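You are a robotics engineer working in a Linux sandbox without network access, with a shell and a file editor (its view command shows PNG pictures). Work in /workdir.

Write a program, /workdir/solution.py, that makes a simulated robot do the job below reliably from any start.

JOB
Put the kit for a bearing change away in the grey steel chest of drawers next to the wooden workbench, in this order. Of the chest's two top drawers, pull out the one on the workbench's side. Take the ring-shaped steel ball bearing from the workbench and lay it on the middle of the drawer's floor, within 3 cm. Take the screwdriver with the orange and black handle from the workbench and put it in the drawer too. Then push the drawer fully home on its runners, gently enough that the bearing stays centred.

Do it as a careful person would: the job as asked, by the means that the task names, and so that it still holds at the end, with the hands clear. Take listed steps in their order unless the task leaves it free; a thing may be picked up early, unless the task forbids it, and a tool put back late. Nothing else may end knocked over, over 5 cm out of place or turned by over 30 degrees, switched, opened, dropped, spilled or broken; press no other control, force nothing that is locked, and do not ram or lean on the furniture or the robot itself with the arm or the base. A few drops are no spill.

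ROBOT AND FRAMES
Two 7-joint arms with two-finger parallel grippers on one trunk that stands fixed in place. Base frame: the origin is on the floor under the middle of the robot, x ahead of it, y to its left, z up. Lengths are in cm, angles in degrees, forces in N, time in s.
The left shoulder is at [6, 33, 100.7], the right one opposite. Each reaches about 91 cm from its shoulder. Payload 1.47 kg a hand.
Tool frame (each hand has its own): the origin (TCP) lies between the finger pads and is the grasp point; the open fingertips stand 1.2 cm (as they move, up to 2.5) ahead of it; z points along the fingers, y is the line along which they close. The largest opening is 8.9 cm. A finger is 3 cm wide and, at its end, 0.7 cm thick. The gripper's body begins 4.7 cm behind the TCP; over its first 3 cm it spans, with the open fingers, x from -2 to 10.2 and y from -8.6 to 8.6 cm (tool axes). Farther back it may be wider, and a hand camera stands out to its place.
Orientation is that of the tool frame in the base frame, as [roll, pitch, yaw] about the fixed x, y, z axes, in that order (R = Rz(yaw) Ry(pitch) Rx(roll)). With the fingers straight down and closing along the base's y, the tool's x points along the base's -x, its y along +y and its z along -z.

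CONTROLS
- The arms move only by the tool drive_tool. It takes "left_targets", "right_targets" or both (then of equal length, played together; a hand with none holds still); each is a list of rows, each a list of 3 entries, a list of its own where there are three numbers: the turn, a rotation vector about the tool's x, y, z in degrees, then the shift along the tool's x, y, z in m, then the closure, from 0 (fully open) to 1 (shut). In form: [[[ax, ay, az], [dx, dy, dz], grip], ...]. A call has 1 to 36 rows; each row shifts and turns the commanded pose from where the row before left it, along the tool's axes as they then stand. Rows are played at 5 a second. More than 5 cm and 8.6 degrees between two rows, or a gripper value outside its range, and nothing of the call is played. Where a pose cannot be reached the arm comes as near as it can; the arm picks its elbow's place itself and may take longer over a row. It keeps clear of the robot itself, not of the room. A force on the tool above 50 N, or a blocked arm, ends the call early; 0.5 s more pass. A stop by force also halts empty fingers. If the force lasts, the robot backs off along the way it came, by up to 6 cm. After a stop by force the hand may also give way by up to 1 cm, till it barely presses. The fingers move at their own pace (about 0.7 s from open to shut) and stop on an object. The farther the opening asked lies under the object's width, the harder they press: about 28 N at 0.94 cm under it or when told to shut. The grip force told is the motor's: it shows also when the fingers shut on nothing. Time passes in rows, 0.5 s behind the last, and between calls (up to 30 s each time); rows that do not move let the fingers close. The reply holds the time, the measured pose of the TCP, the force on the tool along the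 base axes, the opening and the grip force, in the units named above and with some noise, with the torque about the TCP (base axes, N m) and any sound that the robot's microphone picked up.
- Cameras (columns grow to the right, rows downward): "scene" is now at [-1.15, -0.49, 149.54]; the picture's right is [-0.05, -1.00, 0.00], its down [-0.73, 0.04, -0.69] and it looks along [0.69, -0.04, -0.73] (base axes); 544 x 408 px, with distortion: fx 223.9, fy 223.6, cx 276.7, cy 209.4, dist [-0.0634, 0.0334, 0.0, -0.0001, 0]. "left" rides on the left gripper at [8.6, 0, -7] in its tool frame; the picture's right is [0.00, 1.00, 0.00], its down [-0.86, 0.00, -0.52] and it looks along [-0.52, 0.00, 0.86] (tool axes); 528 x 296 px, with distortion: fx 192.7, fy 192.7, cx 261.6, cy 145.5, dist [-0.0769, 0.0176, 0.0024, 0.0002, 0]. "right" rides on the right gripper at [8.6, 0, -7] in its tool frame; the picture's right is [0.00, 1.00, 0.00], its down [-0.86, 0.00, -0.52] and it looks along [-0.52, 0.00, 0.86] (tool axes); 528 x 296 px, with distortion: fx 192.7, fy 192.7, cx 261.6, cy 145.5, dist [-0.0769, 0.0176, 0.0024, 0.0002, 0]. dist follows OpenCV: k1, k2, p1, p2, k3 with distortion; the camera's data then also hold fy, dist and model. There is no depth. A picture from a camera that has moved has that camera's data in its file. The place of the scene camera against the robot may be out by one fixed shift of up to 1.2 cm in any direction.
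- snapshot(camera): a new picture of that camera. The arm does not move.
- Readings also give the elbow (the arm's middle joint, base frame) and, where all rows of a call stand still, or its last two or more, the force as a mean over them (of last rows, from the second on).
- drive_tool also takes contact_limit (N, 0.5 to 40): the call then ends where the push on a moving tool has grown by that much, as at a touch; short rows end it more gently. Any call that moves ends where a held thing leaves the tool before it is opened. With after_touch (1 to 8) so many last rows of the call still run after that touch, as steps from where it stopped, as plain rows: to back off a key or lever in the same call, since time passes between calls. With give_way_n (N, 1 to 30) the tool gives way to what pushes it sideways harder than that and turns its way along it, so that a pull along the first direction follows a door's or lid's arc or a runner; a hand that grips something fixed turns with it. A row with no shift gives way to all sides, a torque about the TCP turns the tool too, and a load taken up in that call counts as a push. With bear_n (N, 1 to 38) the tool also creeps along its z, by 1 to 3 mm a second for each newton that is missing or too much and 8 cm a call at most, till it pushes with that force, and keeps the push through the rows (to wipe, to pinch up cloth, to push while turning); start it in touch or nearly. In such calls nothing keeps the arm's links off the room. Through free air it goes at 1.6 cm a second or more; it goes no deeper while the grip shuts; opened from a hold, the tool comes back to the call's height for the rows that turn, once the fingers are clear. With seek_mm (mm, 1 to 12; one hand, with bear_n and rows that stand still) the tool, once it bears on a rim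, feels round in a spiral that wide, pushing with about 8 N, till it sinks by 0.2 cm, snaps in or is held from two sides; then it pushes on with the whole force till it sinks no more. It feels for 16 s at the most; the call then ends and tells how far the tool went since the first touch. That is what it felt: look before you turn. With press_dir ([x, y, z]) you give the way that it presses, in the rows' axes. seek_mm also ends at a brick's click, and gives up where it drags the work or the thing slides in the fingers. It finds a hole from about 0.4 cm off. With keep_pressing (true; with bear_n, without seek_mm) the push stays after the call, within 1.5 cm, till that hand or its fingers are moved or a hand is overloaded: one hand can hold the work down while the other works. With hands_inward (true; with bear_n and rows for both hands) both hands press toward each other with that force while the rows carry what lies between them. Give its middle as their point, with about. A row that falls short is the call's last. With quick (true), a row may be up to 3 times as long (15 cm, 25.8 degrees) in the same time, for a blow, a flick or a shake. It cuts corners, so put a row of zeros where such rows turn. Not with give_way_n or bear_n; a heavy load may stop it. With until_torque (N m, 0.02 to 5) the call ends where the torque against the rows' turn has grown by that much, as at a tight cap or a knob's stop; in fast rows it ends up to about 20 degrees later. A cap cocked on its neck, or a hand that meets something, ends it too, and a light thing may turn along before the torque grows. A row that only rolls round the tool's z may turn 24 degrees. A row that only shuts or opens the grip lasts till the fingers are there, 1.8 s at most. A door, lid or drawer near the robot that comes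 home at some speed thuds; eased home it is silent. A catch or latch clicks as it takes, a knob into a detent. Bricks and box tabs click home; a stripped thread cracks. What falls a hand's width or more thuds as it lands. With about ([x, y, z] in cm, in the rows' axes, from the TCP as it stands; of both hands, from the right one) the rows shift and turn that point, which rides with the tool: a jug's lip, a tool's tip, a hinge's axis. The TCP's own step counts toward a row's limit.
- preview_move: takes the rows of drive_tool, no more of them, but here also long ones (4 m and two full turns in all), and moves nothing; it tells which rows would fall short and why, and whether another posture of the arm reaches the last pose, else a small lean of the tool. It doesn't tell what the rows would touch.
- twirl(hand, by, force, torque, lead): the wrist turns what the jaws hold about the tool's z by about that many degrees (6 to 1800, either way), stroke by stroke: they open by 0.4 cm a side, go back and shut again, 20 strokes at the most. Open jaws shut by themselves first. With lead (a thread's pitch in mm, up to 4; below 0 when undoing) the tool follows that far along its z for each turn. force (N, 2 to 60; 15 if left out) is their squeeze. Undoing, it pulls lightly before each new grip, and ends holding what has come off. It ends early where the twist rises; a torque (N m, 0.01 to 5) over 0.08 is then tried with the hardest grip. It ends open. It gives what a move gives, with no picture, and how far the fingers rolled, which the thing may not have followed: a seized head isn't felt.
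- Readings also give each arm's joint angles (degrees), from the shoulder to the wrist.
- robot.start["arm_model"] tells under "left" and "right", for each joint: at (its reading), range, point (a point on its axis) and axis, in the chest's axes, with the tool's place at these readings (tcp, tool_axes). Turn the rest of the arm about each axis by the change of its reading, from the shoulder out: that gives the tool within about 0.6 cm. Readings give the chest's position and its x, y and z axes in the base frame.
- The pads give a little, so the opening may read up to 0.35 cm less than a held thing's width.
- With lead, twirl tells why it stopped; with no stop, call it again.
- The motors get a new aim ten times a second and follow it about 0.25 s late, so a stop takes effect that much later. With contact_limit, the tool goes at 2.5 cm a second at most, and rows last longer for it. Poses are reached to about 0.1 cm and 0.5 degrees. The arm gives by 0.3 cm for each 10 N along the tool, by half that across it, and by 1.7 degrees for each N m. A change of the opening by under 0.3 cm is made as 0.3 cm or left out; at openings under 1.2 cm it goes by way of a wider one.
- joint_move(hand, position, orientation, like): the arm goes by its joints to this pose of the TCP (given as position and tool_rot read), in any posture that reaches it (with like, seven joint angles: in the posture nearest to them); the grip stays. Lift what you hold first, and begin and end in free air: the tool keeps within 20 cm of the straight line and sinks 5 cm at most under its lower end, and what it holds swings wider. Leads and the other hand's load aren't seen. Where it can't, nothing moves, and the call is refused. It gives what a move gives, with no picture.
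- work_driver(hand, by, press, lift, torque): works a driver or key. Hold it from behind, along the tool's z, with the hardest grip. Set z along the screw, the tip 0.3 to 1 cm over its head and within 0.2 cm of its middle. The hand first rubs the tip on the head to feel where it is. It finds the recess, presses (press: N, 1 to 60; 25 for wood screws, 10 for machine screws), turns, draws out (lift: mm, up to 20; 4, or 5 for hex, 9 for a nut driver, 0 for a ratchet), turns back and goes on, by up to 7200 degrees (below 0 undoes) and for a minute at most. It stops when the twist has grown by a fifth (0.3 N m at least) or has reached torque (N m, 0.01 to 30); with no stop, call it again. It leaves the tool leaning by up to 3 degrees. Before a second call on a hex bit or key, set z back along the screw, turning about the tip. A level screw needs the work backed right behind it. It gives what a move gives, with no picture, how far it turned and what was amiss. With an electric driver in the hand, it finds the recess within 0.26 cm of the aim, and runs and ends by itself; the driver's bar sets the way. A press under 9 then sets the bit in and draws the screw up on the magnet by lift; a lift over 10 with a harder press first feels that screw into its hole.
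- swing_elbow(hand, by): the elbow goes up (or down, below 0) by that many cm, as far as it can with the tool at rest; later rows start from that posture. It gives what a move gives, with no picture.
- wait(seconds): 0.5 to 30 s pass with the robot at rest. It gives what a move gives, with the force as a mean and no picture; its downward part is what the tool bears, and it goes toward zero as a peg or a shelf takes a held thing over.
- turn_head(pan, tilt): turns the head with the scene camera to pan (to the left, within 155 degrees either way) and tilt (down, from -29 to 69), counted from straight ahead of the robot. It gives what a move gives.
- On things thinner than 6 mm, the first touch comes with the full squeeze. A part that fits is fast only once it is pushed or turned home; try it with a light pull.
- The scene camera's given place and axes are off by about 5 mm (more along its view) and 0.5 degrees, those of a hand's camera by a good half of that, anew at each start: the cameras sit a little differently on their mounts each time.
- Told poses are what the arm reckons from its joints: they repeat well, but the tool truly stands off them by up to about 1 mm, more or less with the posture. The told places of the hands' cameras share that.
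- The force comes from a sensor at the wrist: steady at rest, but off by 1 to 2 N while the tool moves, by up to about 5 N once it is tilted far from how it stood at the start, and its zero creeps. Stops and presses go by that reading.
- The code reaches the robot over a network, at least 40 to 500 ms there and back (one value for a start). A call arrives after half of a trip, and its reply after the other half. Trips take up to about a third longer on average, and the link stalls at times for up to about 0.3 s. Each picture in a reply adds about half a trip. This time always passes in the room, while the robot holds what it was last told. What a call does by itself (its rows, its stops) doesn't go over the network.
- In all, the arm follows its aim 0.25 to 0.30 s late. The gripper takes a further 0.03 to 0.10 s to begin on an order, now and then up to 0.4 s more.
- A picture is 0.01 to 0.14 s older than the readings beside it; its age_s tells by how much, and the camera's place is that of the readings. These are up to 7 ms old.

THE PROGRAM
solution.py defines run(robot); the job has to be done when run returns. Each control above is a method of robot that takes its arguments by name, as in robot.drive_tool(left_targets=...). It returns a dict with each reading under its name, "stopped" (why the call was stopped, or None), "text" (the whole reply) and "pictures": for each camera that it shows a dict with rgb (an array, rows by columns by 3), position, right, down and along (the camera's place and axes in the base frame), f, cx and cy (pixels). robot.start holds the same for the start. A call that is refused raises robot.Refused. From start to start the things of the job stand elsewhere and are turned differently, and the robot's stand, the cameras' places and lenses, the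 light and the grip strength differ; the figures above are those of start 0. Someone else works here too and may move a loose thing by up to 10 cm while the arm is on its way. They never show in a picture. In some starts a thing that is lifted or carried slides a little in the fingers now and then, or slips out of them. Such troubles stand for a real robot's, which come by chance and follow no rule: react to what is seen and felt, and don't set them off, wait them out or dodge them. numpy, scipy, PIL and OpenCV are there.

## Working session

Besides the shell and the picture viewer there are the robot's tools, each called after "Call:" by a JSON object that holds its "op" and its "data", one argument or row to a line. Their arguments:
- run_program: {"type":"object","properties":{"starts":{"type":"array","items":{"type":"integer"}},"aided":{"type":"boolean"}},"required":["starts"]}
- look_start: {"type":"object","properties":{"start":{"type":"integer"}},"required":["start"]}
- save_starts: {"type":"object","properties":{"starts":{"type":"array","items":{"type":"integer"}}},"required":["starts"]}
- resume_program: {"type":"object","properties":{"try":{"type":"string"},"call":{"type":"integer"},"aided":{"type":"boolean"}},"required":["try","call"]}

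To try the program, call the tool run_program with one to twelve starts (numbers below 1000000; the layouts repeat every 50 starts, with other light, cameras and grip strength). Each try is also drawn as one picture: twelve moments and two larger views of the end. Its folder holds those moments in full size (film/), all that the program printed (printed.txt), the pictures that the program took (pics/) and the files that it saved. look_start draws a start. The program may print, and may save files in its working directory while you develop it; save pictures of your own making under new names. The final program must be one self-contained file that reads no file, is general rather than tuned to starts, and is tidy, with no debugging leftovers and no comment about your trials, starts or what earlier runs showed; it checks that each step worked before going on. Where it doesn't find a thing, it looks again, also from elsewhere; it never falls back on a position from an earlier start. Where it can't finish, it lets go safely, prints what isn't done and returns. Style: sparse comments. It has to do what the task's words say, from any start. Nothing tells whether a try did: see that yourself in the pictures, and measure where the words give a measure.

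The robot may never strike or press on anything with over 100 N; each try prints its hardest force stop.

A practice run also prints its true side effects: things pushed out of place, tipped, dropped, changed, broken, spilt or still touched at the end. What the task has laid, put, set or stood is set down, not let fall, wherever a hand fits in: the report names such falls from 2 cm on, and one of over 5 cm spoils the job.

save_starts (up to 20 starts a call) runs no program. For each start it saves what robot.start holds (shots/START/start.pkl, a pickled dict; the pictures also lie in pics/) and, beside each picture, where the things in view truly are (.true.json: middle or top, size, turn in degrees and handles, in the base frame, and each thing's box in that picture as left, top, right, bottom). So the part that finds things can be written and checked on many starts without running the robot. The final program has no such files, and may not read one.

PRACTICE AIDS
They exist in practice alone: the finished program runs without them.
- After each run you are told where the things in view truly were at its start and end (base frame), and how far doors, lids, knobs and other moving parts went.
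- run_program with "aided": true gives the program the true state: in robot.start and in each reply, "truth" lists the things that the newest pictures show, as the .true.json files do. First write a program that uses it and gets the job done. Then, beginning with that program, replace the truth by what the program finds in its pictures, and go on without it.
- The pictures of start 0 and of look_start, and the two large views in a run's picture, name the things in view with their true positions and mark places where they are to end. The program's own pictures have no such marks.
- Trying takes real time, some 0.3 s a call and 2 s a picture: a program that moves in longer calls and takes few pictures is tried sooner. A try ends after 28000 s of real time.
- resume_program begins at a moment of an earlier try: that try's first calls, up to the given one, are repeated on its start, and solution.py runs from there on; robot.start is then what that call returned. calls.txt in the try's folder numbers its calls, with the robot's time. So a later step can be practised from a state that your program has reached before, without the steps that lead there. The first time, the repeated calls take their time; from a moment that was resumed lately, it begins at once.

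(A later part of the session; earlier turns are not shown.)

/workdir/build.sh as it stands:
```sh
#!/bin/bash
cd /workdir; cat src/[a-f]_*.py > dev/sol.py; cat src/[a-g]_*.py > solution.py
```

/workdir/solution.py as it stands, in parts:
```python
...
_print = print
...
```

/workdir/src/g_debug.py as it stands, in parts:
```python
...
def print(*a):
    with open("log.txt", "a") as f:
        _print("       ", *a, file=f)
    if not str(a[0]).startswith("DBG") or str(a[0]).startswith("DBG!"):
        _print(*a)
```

View /workdir/runs/011_start1/film.png

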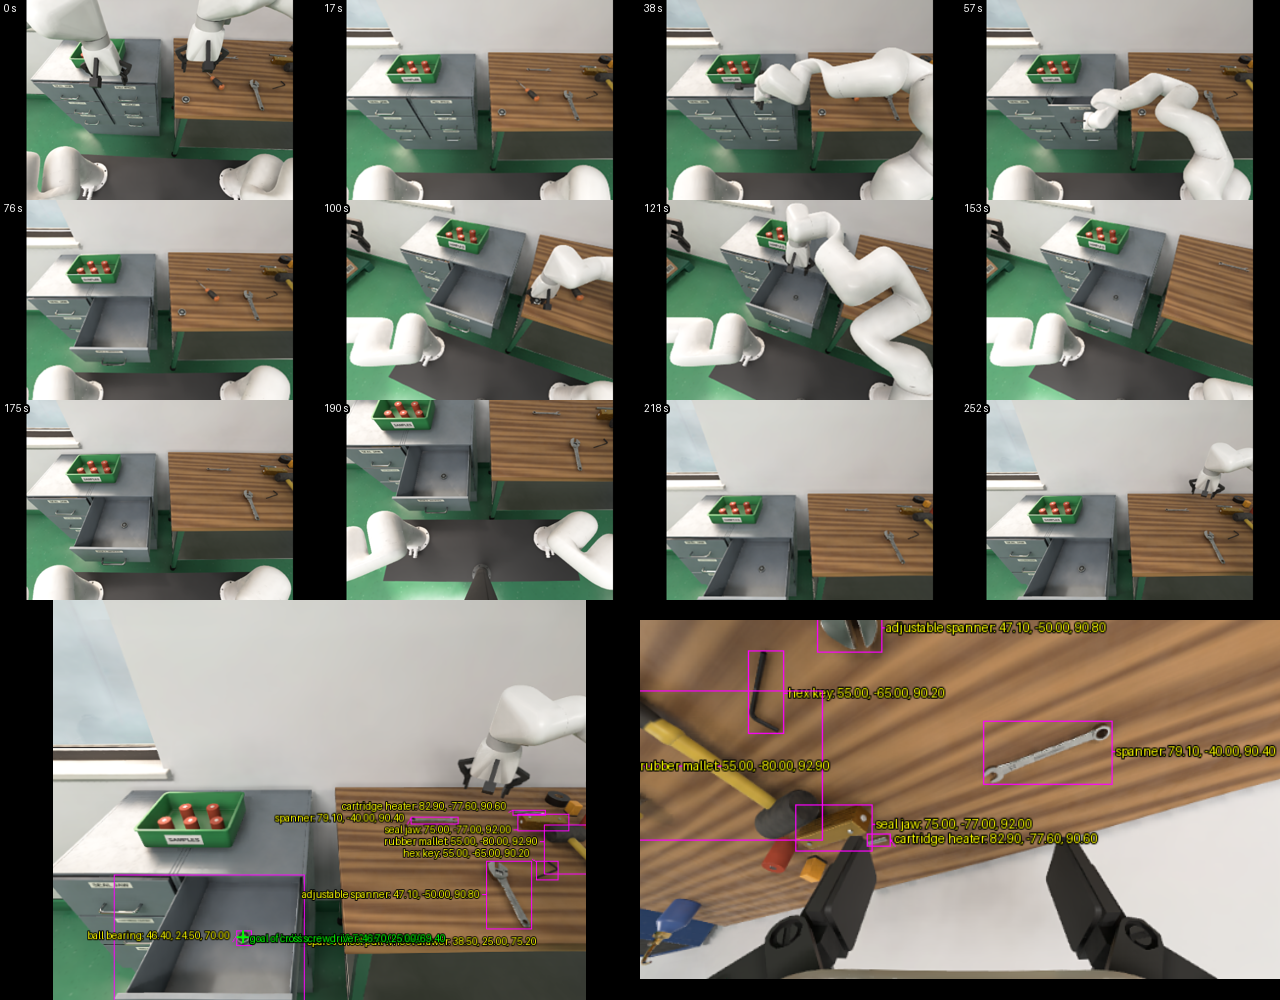

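```bash
cd /workdir/runs/011_start1; cut -c1-260 log.txt | head -135
```

```text
  1 t   1.6 joint_move l at [ 27.94  36.06 120.94] q [  64  -57  -23  110  -27  119 -126] F [ 0.2 -0.1  0. ] w 8.89 like [  65  -57  -23  110  -28  120 -126]
  2 t   3.5 joint_move l at [ 17.28  53.67 121.21] q [  39  -67  -27  104  -33  130 -137] F [0.  0.1 0.1] w 8.89 like [  64  -76  -19  100  -39  145 -115]
        DBG! posture [  64.  -57.  -23.  110.  -27.  119. -126.] [  64.  -76.  -19.  100.  -39.  145. -115.] [  39.  -67.  -27.  104.  -33.  130. -137.]
  3 t   5.2 joint_move l at [ 22.67  45.94 123.8 ] q [  65  -72  -23  100  -27  129 -126] F [-0.1 -0.1 -0.1] w 8.89 like [  65  -72  -23  100  -28  130 -126]
  4 t   6.8 joint_move l at [ 17.37  53.67 121.12] q [  63  -76  -19  100  -39  144 -116] F [-0.1 -0.1  0.2] w 8.89 like [  64  -76  -19  100  -39  145 -115]
  5 t   8.7 joint_move r at [ 27.36 -31.74 125.69] q [  57  -46  -16  101  -21  119 -129] F [ 0.1 -0.2 -0.1] w 8.89 like [  58  -46  -16  101  -21  119 -128]
  6 t  11.0 joint_move r at [ 17.41 -53.55 121.18] q [  39  -66  -27  104  -33  130 -137] F [ 0.2 -0.1  0. ] w 8.89 like [  64  -76  -19  100  -39  145 -115]
        DBG! posture [  57.  -46.  -16.  101.  -21.  119. -129.] [  64.  -76.  -19.  100.  -39.  145. -115.] [  39.  -66.  -27.  104.  -33.  130. -137.]
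  7 t  13.2 joint_move r at [ 20.07 -42.04 130.21] q [  58  -61  -16   91  -21  129 -128] F [ 0.6  0.1 -0.2] w 8.89 like [  58  -61  -16   91  -21  129 -128]
  8 t  15.5 joint_move r at [ 17.34 -53.61 121.23] q [  64  -76  -19  100  -39  145 -115] F [ 0.2 -0.1 -0.4] w 8.89 like [  64  -76  -19  100  -39  145 -115]
  9 t  16.9 turn_head {'pan': 0, 'tilt': 50}
 10 t  18.2 wait
 11 t   0.0 snapshot {'camera': 'scene'} TRUTH [('ball bearing', [41.8, -10.5, 90.6], 123.0, 0), (' screwdriver', [58.6, -26.6, 91.5], 27.0, 0)]
        DBG sweep [np.float64(17.4), np.float64(17.4), np.float64(17.4)]
 12 t  21.9 joint_move l at [ 31.82  45.21 114.42] q [  63  -64  -36  116  -38  117 -133] F [ 0.  -0.2  0.2] w 8.89 like [  71  -69  -35  115  -41  121 -128]
 13 t  23.6 joint_move l at [ 39.2   35.28 102.96] q [  77  -61  -51  129  -43   98 -140] F [0.1 0.1 0.3] w 8.89 like [  78  -63  -51  129  -44   99 -139]
 14 t  25.3 drive_tool l at [ 39.21  35.26 103.03] q [  77  -62  -50  129  -43   97 -140] F [-0.1  0.   0. ] w 8.89
 15 t   0.0 snapshot {'camera': 'left'} TRUTH [('ball bearing', [41.8, -10.5, 90.6], 123.0, 0), (' screwdriver', [58.6, -26.6, 91.5], 27.0, 0)]
        DBG survey [54.16 45.26  0.04] -23.5 30.0 [54.81 44.5   0.05] {'ball bearing': Sighting(place=array([ 41.16, -10.  ,  90.  ]), yaw=0.0, score=0.7319345474243164), 'screwdriver': Sighting(place=array([ 53.12, -28.06,  90.  ]), yaw=np.float64(-156.326268
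        DBG sweep [np.float64(17.3), np.float64(17.3), np.float64(17.3)]
 16 t  27.8 joint_move l at [ 31.81  45.07 114.63] q [  63  -64  -36  116  -38  116 -133] F [-0.1  0.1 -0.2] w 8.89 like [  70  -69  -35  115  -41  121 -127]
 17 t  30.3 joint_move l at [ 17.37  53.69 121.21] q [  63  -76  -19  100  -39  144 -116] F [-0.1 -0.1 -0.1] w 8.89 like [  64  -76  -19  100  -39  145 -115]
        DBG sweep [np.float64(8.5), np.float64(3.3), np.float64(14.9)]
 18 t  32.2 joint_move r at [ 27.2  -35.97 132.53] q [ 52 -53  -5 102 -38 113 -90] F [-0.1 -0.2 -0.3] w 8.89 like [ 52 -54  -5 103 -39 113 -90]
 19 t  34.7 joint_move r at [ 38.53 -13.7  131.55] q [ 40 -31  10 106 -38  82 -66] F [0.4 0.3 0.2] w 8.89 like [ 40 -31  10 105 -38  82 -65]
 20 t  36.5 joint_move r at [ 45.63   6.55 117.89] q [ 29  -9  24 108 -38  50 -40] F [ 0.6  0.  -0.4] w 8.89 like [ 29  -9  24 108 -38  50 -40]
 21 t  38.4 joint_move r at [ 43.97  20.27 103.06] q [ 18  13  38 111 -37  19 -16] F [ 0.4 -0.3 -0.1] w 8.89 like [ 18  14  38 111 -38  19 -15]
 22 t  41.3 drive_tool r at [ 43.98  20.34 103.07] q [ 18  13  38 111 -37  19 -16] F [ 0.9 -0.1 -0.2] w 2.88
        DBG! open right (32, 30, 1) -3.1 goal 31.2
 23 t  43.6 drive_tool r at [47.02 20.32 91.84] q [ 30  26  19 109 -61   7   4] F [ 1.  -0.1 -0.5] w 2.88
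 24 t  45.4 drive_tool r at [49.17 20.4  79.09] q [  43   44    2   93 -108   -1   53] F [1.  0.7 0.6] w 2.88
 25 t  47.7 drive_tool r at [50.47 22.05 76.48] q [  44   50    1   87 -103   -2   48] F [ 1.1  0.  -0.1] w 2.88
 26 t  50.5 drive_tool r at [51.01 22.8  75.56] q [  44   53    1   84 -100   -2   46] F [-1.3  0.8  0.4] w 2.88 STOP stopped in row 9 (right hand): the force on the tool changed by as much as was asked; the commanded pose now lies on the row's line, as far al
        DBG! face (32, 30, 1) -0.46 [54.36 24.5   0.  ]
 27 t  51.7 drive_tool r at [50.76 22.48 75.62] q [  43   52    2   84 -103   -2   49] F [ 0.4 -0.1 -0.1] w 2.88
 28 t  53.5 drive_tool r at [51.03 22.46 75.81] q [  43   52    1   84 -103   -2   48] F [4.5 1.6 1.1] w 0.99
 29 t  57.0 drive_tool r at [45.91 22.42 75.85] q [  42   47    8   92 -117    6   61] F [3.8 1.6 2.9] w 0.99
        DBG slide 5.0 5.12 [ 3.8 -1.6  2.9] 0.99
 30 t  59.0 drive_tool r at [39.35 22.41 75.83] q [  45   42   12  102 -122   12   70] F [3.6 0.6 3.2] w 0.99
        DBG slide 26.2 11.68 [ 3.6 -0.6  3.2] 0.99
 31 t  60.9 drive_tool r at [32.76 22.4  75.87] q [  48   37   16  110 -121   19   74] F [ 2.4 -0.3  2.9] w 0.99
        DBG slide 26.2 18.27 [2.4 0.3 2.9] 0.99
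 32 t  62.8 drive_tool r at [26.29 22.43 75.85] q [  54   34   18  116 -118   24   78] F [ 3.4 -2.3  4.5] w 0.99
        DBG slide 26.2 24.74 [3.4 2.3 4.5] 0.99
 33 t  64.8 drive_tool r at [19.64 22.41 75.84] q [  59   32   21  120 -113   30   79] F [ 3.3 -3.   4.6] w 0.99
        DBG slide 26.2 31.39 [3.3 3.  4.6] 0.99
 34 t  66.9 drive_tool r at [19.61 22.41 75.82] q [  58   32   21  120 -113   30   79] F [ 0.1  0.3 -0.7] w 2.93
 35 t  69.8 drive_tool r at [ 25.3   20.15 102.84] q [ 50  -5  22 127 -40  23   6] F [ 0.7  0.  -0.3] w 2.97
        DBG sweep [np.float64(6.2), np.float64(11.1), np.float64(1.7)]
 36 t  71.8 joint_move r at [ 35.48  -0.2  123.22] q [ 54 -29   8 118 -39  63 -35] F [ 0.9  0.1 -0.3] w 2.97 like [ 55 -29   8 118 -40  63 -34]
 37 t  74.1 joint_move r at [ 30.69 -29.73 130.64] q [ 33 -52   0 111 -26  94 -88] F [ 0.3 -0.1  0.2] w 2.97 like [ 59 -52  -6 109 -39 104 -75]
        DBG! posture [ 54. -29.   8. 118. -39.  63. -35.] [ 59. -52.  -6. 109. -39. 104. -75.] [ 33. -52.   0. 111. -26.  94. -88.]
 38 t  75.7 joint_move r at [ 22.41 -41.92 128.41] q [  48  -64  -10  106  -32  119 -102] F [ 0.1  0.2 -0.3] w 2.97 like [  49  -64  -10  106  -32  119 -102]
 39 t  77.3 joint_move r at [ 17.34 -53.73 121.15] q [  64  -76  -19  100  -39  145 -115] F [-0.1  0.1 -0.1] w 2.97 like [  64  -76  -19  100  -39  145 -115]
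 40 t  79.0 turn_head {'pan': 20, 'tilt': 58}
 41 t  80.4 wait
 42 t   0.0 snapshot {'camera': 'scene'} TRUTH [('ball bearing', [41.8, -10.5, 90.6], 123.0, 0), (' screwdriver', [58.6, -26.6, 91.5], 27.0, 0)]
        DBG! travel 31.39 seen 29.400000000000027
        DBG plan ball bearing Sighting(place=array([ 41.16, -10.  ,  90.  ]), yaw=0.0, score=0.7319345474243164) right Style(lean=0, flip=0) True -0.4 -0.4
        DBG sweep [np.float64(14.9), np.float64(14.9), np.float64(14.9)]
 43 t  85.0 joint_move r at [ 35.63 -29.73 116.98] q [  78  -48  -36  109  -28  110 -132] F [0.2 0.2 0. ] w 2.97 like [  80  -49  -37  109  -29  110 -130]
 44 t  87.0 joint_move r at [ 41.13 -10.07 102.99] q [  94  -21  -53  118  -17   75 -147] F [-0.2 -0.3  0. ] w 2.97 like [  97  -22  -55  118  -18   76 -146]
 45 t  89.7 drive_tool r at [ 41.21  -9.96 102.98] q [  95  -20  -53  118  -17   75 -147] F [-0.2 -0.3 -0.1] w 6.84
 46 t  91.2 drive_tool r at [ 41.16  -9.97 102.46] q [  94  -20  -53  119  -17   74 -147] F [-0.1 -0.6  0.1] w 6.84
 47 t   0.0 snapshot {'camera': 'right'} TRUTH [('ball bearing', [41.8, -10.5, 90.6], 123.0, 0), (' screwdriver', [58.6, -26.6, 91.5], 27.0, 0)]
        DBG look ball bearing 1 Sighting(place=array([ 41.59, -10.23,  90.  ]), yaw=0.0, score=0.7869538068771362)
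 48 t  93.7 drive_tool r at [ 41.58 -10.26  96.02] q [  95  -16  -58  127  -16   63 -150] F [-0.1 -0.3 -0.1] w 6.84
 49 t   0.0 snapshot {'camera': 'right'} TRUTH [('ball bearing', [41.8, -10.5, 90.6], 123.0, 0), (' screwdriver', [58.6, -26.6, 91.5], 27.0, 0)]
        DBG look ball bearing 2 Sighting(place=array([ 41.56, -10.28,  90.  ]), yaw=0.0, score=0.7583755254745483)
 50 t  95.6 drive_tool r at [ 41.58 -10.26  96.03] q [  95  -16  -58  127  -16   63 -150] F [-0.1 -0.1 -0.1] w 6.84
 51 t  97.8 drive_tool r at [ 41.53 -10.33  92.47] q [  95  -13  -60  131  -14   56 -152] F [ 0.2 -0.2  0.1] w 6.84
 52 t  99.6 drive_tool r at [ 41.54 -10.31  92.52] q [  95  -13  -60  131  -14   56 -152] F [0.2 0.2 0.1] w 4.16
        DBG grip 4.16 [0.2 0.2 0.1]
        DBG carry -0.0
 53 t 103.6 drive_tool r at [43.97 21.23 99.57] q [  74   50  -44   47   32   92 -137] F [ 0.2 -0.2 -0.6] w 4.16
 54 t 106.5 drive_tool r at [46.17 24.55 75.42] q [  72   70  -39   51   39   69 -139] F [-0.3  0.4 -0.5] w 4.16
 55 t 108.3 drive_tool r at [46.18 24.55 73.12] q [  72   72  -38   51   39   67 -139] F [ 0.  -0.3 -0.4] w 4.16
 56 t 110.6 drive_tool r at [46.27 24.56 71.87] q [  71   74  -37   50   39   66 -139] F [-0.4  0.   0.6] w 4.16 STOP stopped in row 7 (right hand): the force on the tool changed by as much as was asked; the commanded pose now lies on the row's line, as far al
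        DBG set [ 0.1   0.06 -0.05] 4.16 [-0.4  0.   0.6]
 57 t 113.0 drive_tool r at [46.18 24.52 71.89] q [  72   73  -37   50   39   66 -139] F [-0.2 -0.2  0.2] w 6.75
 58 t 115.5 drive_tool r at [46.05 24.41 81.96] q [  72   63  -37   52   35   74 -138] F [ 0.  -0.3  0.2] w 6.75
 59 t   0.0 snapshot {'camera': 'right'} TRUTH [('ball bearing', [46.4, 24.5, 70.0], 107.0, 0), (' screwdriver', [58.6, -26.6, 91.5], 27.0, 0)]
        DBG placed Sighting(place=array([46.22, 24.86, 69.4 ]), yaw=0.0, score=0.8140872716903687) [46.17 24.5  69.4 ]
        DBG plan screwdriver Sighting(place=array([ 53.12, -28.06,  90.  ]), yaw=np.float64(-156.32626817688026), score=np.float64(0.6528230357772915)) right Style(lean=0, flip=180) True -2.8 -4.2
 60 t 121.2 drive_tool r at [43.83 21.03 99.45] q [  74   48  -41   50   29   90 -137] F [ 0.5 -0.4 -0.9] w 6.75
 61 t 122.4 drive_tool r at [ 43.72  21.06 103.08] q [  68   50  -39   37   29   98 -134] F [-0.3 -0.4  0.3] w 6.75
        DBG sweep [np.float64(10.8), np.float64(10.8), np.float64(10.8)]
 62 t 124.2 joint_move r at [ 52.03   7.95 106.66] q [ 75  38 -52  61  22  90 -99] F [-0.1  0.   0. ] w 6.75 like [  78   40  -59   61   26   91 -101]
 63 t 126.8 joint_move r at [ 55.86 -10.   107.88] q [ 83  25 -71  85  17  82 -64] F [ 0.1 -0.1  0.2] w 6.75 like [ 85  29 -76  85  21  83 -66]
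 64 t 128.5 joint_move r at [ 52.67 -28.24 102.9 ] q [  96   20 -100  108   20   76  -33] F [-0.6 -0.7 -0.1] w 6.75 like [  96   20 -100  108   20   77  -34]
 65 t 130.9 drive_tool r at [ 52.65 -28.33 102.96] q [  96   20 -100  108   20   76  -34] F [ 0.  -0.2 -0.2] w 5.76
 66 t 132.4 drive_tool r at [ 52.64 -28.32 102.58] q [  96   20 -100  109   20   76  -34] F [-0.1 -0.1 -0.1] w 5.76
 67 t   0.0 snapshot {'camera': 'right'} TRUTH [('ball bearing', [46.4, 24.5, 70.0], 107.0, 0), (' screwdriver', [58.6, -26.6, 91.5], 27.0, 0)]
        DBG look screwdriver 1 Sighting(place=array([ 53.75, -29.23,  90.  ]), yaw=np.float64(26.75659467224179), score=np.float64(0.7282975285209407))
 68 t 135.0 drive_tool r at [ 53.27 -29.46  96.12] q [ 86  18 -89 116  20  66 -38] F [-0.2  0.1  0. ] w 5.76
 69 t   0.0 snapshot {'camera': 'right'} TRUTH [('ball bearing', [46.4, 24.5, 70.0], 107.0, 0), (' screwdriver', [58.6, -26.6, 91.5], 27.0, 0)]
        DBG look screwdriver 2 Sighting(place=array([ 53.87, -29.2 ,  90.  ]), yaw=np.float64(27.242794557345036), score=np.float64(0.7206266300800352))
 70 t 137.0 drive_tool r at [ 53.41 -29.42  96.11] q [ 85  18 -88 115  20  66 -38] F [-0.1  0.   0. ] w 5.76
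 71 t 139.2 drive_tool r at [ 53.38 -29.44  92.56] q [ 80  20 -82 119  23  60 -40] F [ 0.1 -0.5  0.3] w 5.76
 72 t 141.2 drive_tool r at [ 53.38 -29.42  92.57] q [ 80  20 -82 119  23  60 -40] F [ 0.  -0.3  0.2] w 3.37
        DBG grip 3.37 [ 0.  -0.3  0.2]
        DBG carry -1.4
 73 t 143.5 drive_tool r at [ 51.32 -20.03  99.54] q [102  25 -97 112  26  73 -19] F [ 0.1 -0.4  0.1] w 0.0 STOP stopped in row 7 (right hand): the held thing left the tool; the commanded pose is now the measured one || stopped in row 7 (right hand): the held 
        DBG lost t: 143.5
left_position: [17.49, 53.61, 121.17]
left_tool_rot: [-176.1, 2.1, -139.3]
left_wrist_force: [-0.2, 0.0, 0.1]
left_torque: [0.02, -0.02, 0.0]
left_grip_width: 8.89
left_gripper_force: 0.1
left_joint angles: [63.1, -75.6, -19.5, 100.2, -38.9, 144.3, -115.8]
left_elbow: [-4.67, 58.0, 112.8]
r
 74 t 145.8 drive_tool r at [ 51.31 -20.09 102.99] q [ 103   24 -100  107   24   78  -19] F [ 0.   0.  -0.1] w 0.0 || heard: thud, thud
        DBG sweep [np.float64(12.3), np.float64(13.9), np.float64(10.4)]
 75 t 147.6 joint_move r at [ 40.71 -21.45 105.07] q [ 88  -8 -71 105   4 100 -52] F [-0.6 -0.8 -0.2] w 0.0 like [ 90  -9 -73 105   3 100 -51]
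 76 t 150.2 joint_move r at [ 32.14 -33.7  116.44] q [ 74 -41 -45 102 -17 122 -85] F [-0.2  0.  -0.2] w 0.0 like [ 76 -42 -45 102 -18 123 -83]
 77 t 152.8 joint_move r at [ 17.35 -53.57 121.18] q [   8  -53  -28  107  -22  117 -161] F [ 0.  -0.2  0.2] w 0.0 like [  64  -76  -19  100  -39  145 -115]
        DBG! posture [ 74. -41. -45. 102. -17. 122. -85.] [  64.  -76.  -19.  100.  -39.  145. -115.] [   8.  -53.  -28.  107.  -22.  117. -161.]
 78 t 155.3 joint_move r at [ 25.36 -49.64 119.69] q [  33  -49  -38  102  -17  119 -130] F [ 0.1 -0.1  0.1] w 0.0 like [  33  -49  -38  102  -17  119 -130]
 79 t 157.0 joint_move r at [ 31.72 -42.51 118.44] q [ 57 -44 -49  98 -12 120 -99] F [ 0.   0.1 -0.1] w 0.0 like [ 58 -45 -49  98 -12 120 -98]
 80 t 158.7 joint_move r at [ 35.28 -33.   117.48] q [ 82 -40 -59  94  -7 121 -68] F [ 0.3  0.  -0.1] w 0.0 like [ 83 -41 -59  94  -7 122 -67]
 81 t 161.4 joint_move r at [ 27.71 -42.93 120.05] q [  58  -48  -40   98  -18  128 -106] F [ 0.3  0.1 -0.1] w 0.0 like [ 73 -58 -39  97 -23 133 -92]
        DBG! posture [ 82. -40. -59.  94.  -7. 121. -68.] [ 73. -58. -39.  97. -23. 133. -92.] [  58.  -48.  -40.   98.  -18.  128. -106.]
 82 t 163.7 joint_move r at [ 17.39 -53.66 121.19] q [   8  -53  -28  107  -22  117 -161] F [0.3 0.  0. ] w 0.0 like [  64  -76  -19  100  -39  145 -115]
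        DBG! posture [  58.  -48.  -40.   98.  -18.  128. -106.] [  64.  -76.  -19.  100.  -39.  145. -115.] [   8.  -53.  -28.  107.  -22.  117. -161.]
 83 t 166.0 joint_move r at [ 34.72 -36.99 121.14] q [  30  -35  -21  104  -13  106 -151] F [-0.1 -0.3  0. ] w 0.0 like [  30  -35  -21  104  -13  105 -151]
 84 t 168.3 joint_move r at [ 37.57 -11.29 115.55] q [  52  -17  -14  102   -4   94 -141] F [-0.3 -0.1  0. ] w 0.0 like [  52  -16  -14  102   -4   94 -141]
 85 t 170.1 joint_move r at [ 27.5  -32.01 125.7 ] q [  58  -46  -17  101  -21  119 -129] F [ 0.4  0.3 -0.3] w 0.0 like [  58  -46  -17  101  -21  119 -128]
 86 t 171.6 joint_move r at [ 17.34 -53.87 121.16] q [  39  -67  -27  104  -33  130 -138] F [ 0.  -0.3  0.1] w 0.0 like [  64  -76  -19  100  -39  145 -115]
        DBG! posture [  58.  -46.  -17.  101.  -21.  119. -129.] [  64.  -76.  -19.  100.  -39.  145. -115.] [  39.  -67.  -27.  104.  -33.  130. -138.]
 87 t 173.3 turn_head {'pan': 0, 'tilt': 50}
 88 t 174.7 wait
 89 t   0.0 snapshot {'camera': 'scene'} TRUTH [('ball bearing', [46.4, 24.5, 70.0], 107.0, 0), (' screwdriver', [16.5, -47.1, 0.8], 93.0, 173)]
 90 t 178.1 turn_head {'pan': -20, 'tilt': 48}
```

```bash
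cd /workdir; sed -n 68,78p runs/011_start1/calls.txt; ls runs/011_start1/pics | head -40; ./build.sh; cat >> solution.py <<'EOF'


def run(robot):
    np.set_printoptions(precision=2, suppress=True, linewidth=200)
    def show():
        r = robot.snapshot(camera="right")
        _print([(t["name"], t.get("centre"), t.get("yaw"), t.get("tilt")) for t in r["truth"] if "screwdriver" in t["name"]])
    show()
    for k in range(8):
        r = robot.drive_tool(right_targets=[[[0, 0, 0], [0, 0, -0.005], 1]] * 2)
        _print(r["right_position"], r["right_grip_width"], r["right_gripper_force"], r["right_wrist_force"], r["right_torque"], r["stopped"])
        show()
EOF
```

```text
68 132.8 s snapshot
69 135.0 s drive_tool
70 135.4 s snapshot
71 137.0 s drive_tool
72 139.2 s drive_tool
73 141.2 s drive_tool
74 143.5 s drive_tool
75 145.8 s drive_tool
76 147.6 s joint_move
77 150.2 s joint_move
78 152.8 s joint_move
000_left.json
000_left.png
000_right.json
000_right.png
000_scene.json
000_scene.png
014_scene.json
014_scene.png
019_left.json
019_left.png
055_scene.json
055_scene.png
061_right.json
061_right.png
064_right.json
064_right.png
077_right.json
077_right.png
087_right.json
087_right.png
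089_right.json
089_right.png
114_scene.json
114_scene.png
117_scene.json
117_scene.png
120_scene.json
120_scene.png
123_scene.json
123_scene.png
126_scene.json
126_scene.png
129_scene.json
129_scene.png
132_scene.json
132_scene.png
136_left.json
136_left.png
143_right.json
143_right.png
```

Call:
{"op": "resume_program", "data": {
  "try": "011_start1",
  "call": 73,
  "aided": true
}}

```text
start 1: the program ran to its end; ended at 157 s after 17 calls; force stops 0; side effects: none; picture: runs/012_start1/film.png
truly, at the start (base frame, cm): spares chest pull wheel drawer middle [69.9, 25.0, 75.2], slid to 0.0 (shut 0.0, open 33.7); ball bearing middle [41.8, -10.5, 90.6], turned 123.0 degrees; cross screwdriver middle [58.6, -26.6, 91.5], turned 27.0 degrees
truly, at the end (base frame, cm): spares chest pull wheel drawer middle [38.5, 25.0, 75.2], slid to 31.35 (shut 0.0, open 33.7); ball bearing middle [46.4, 24.5, 70.0], turned 107.0 degrees; spares chest pull wheel drawer tray top [46.7, 25.0, 69.4], turned -90.0 degrees; cross screwdriver middle [57.1, -14.6, 90.8], turned -12.0 degrees; adjustable spanner middle [47.1, -50.0, 90.8], turned -5.0 degrees; spanner middle [79.1, -40.0, 90.4], turned -90.0 degrees; hex key middle [55.0, -65.0, 90.2], turned -70.0 degrees
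truly, parts that move: spares chest pull wheel drawer slides from 0 (shut) to 337 (open) mm: 0 at the start, 0 to 313.5 on the way, 313.5 at the end; spares chest relay drawer slides from 0 (shut) to 337 (open) mm: 0 at the start, 0 to 0 on the way, 0 at the end; spares chest coding foil reel drawer slides from 0 (shut) to 337 (open) mm: 0 at the start, 0 to 0 on the way, 0 at the end
[('cross screwdriver', [58.6, -26.6, 91.5], 28.0, 1)]
[53.39, -29.43, 93.64] 3.37 24.0 [0.3, 0.2, -1.2] [-0.04, 0.05, 0.0] None
[('cross screwdriver', [58.6, -26.6, 92.6], 28.0, 1)]
[53.39, -29.38, 94.55] 3.37 24.1 [-0.3, 0.0, -0.6] [0.0, -0.01, -0.01] None
[('cross screwdriver', [58.6, -26.6, 93.5], 28.0, 1)]
[53.39, -29.39, 95.58] 3.37 23.6 [0.0, -0.1, -0.9] [0.01, 0.02, -0.01] None
[('cross screwdriver', [58.6, -26.6, 94.5], 28.0, 1)]
[53.39, -29.41, 96.57] 3.37 23.9 [-0.2, 0.0, -0.8] [-0.01, 0.01, 0.0] None
[('cross screwdriver', [58.6, -26.6, 95.5], 28.0, 1)]
[53.44, -29.39, 97.64] 3.37 23.8 [-0.3, -0.1, -1.1] [0.0, -0.03, -0.01] None
[('cross screwdriver', [58.6, -26.6, 96.6], 28.0, 1)]
[53.39, -29.4, 98.56] 3.37 22.9 [0.0, -0.2, -1.0] [0.02, 0.01, -0.01] None
[('cross screwdriver', [58.6, -26.6, 97.6], 28.0, 1)]
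[53.39, -29.43, 99.58] 3.37 24.0 [-0.8, -0.7, -0.7] [0.09, -0.07, 0.0] None
[('cross screwdriver', [56.6, -21.1, 92.8], 1.0, 91)]
[53.4, -29.48, 99.69] 0.0 18.3 [0.0, -0.5, 0.0] [0.07, -0.01, -0.01] stopped in row 1 (right hand): the held thing left the tool; the commanded pose is now the measured one
[('cross screwdriver', [57.1, -14.6, 90.8], -12.0, 173)]
```

View /workdir/runs/011_start1/pics/089_right.png

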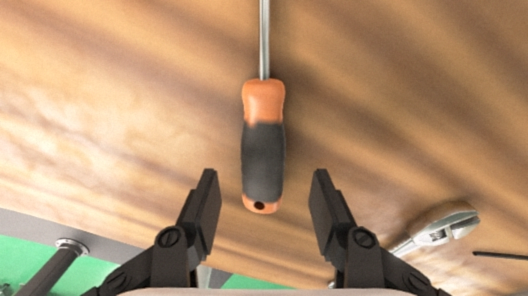

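```bash
cd /workdir/runs/012_start1; ls pics; python3 - <<'EOF'
import cv2,glob,numpy as np
f=sorted(glob.glob('pics/*_right.png'))
f=[f[i] for i in (1,-3,-2,-1)]
print(f)
im=[cv2.imread(x) for x in f]
cv2.imwrite('/workdir/dev/t.png',np.vstack([np.hstack(im[:2]),np.hstack(im[2:])]))
EOF
```

```text
097_right.json
097_right.png
100_right.json
100_right.png
102_right.json
102_right.png
104_right.json
104_right.png
106_right.json
106_right.png
109_right.json
109_right.png
111_right.json
111_right.png
113_right.json
113_right.png
115_right.json
115_right.png
['pics/100_right.png', 'pics/111_right.png', 'pics/113_right.png', 'pics/115_right.png']
```

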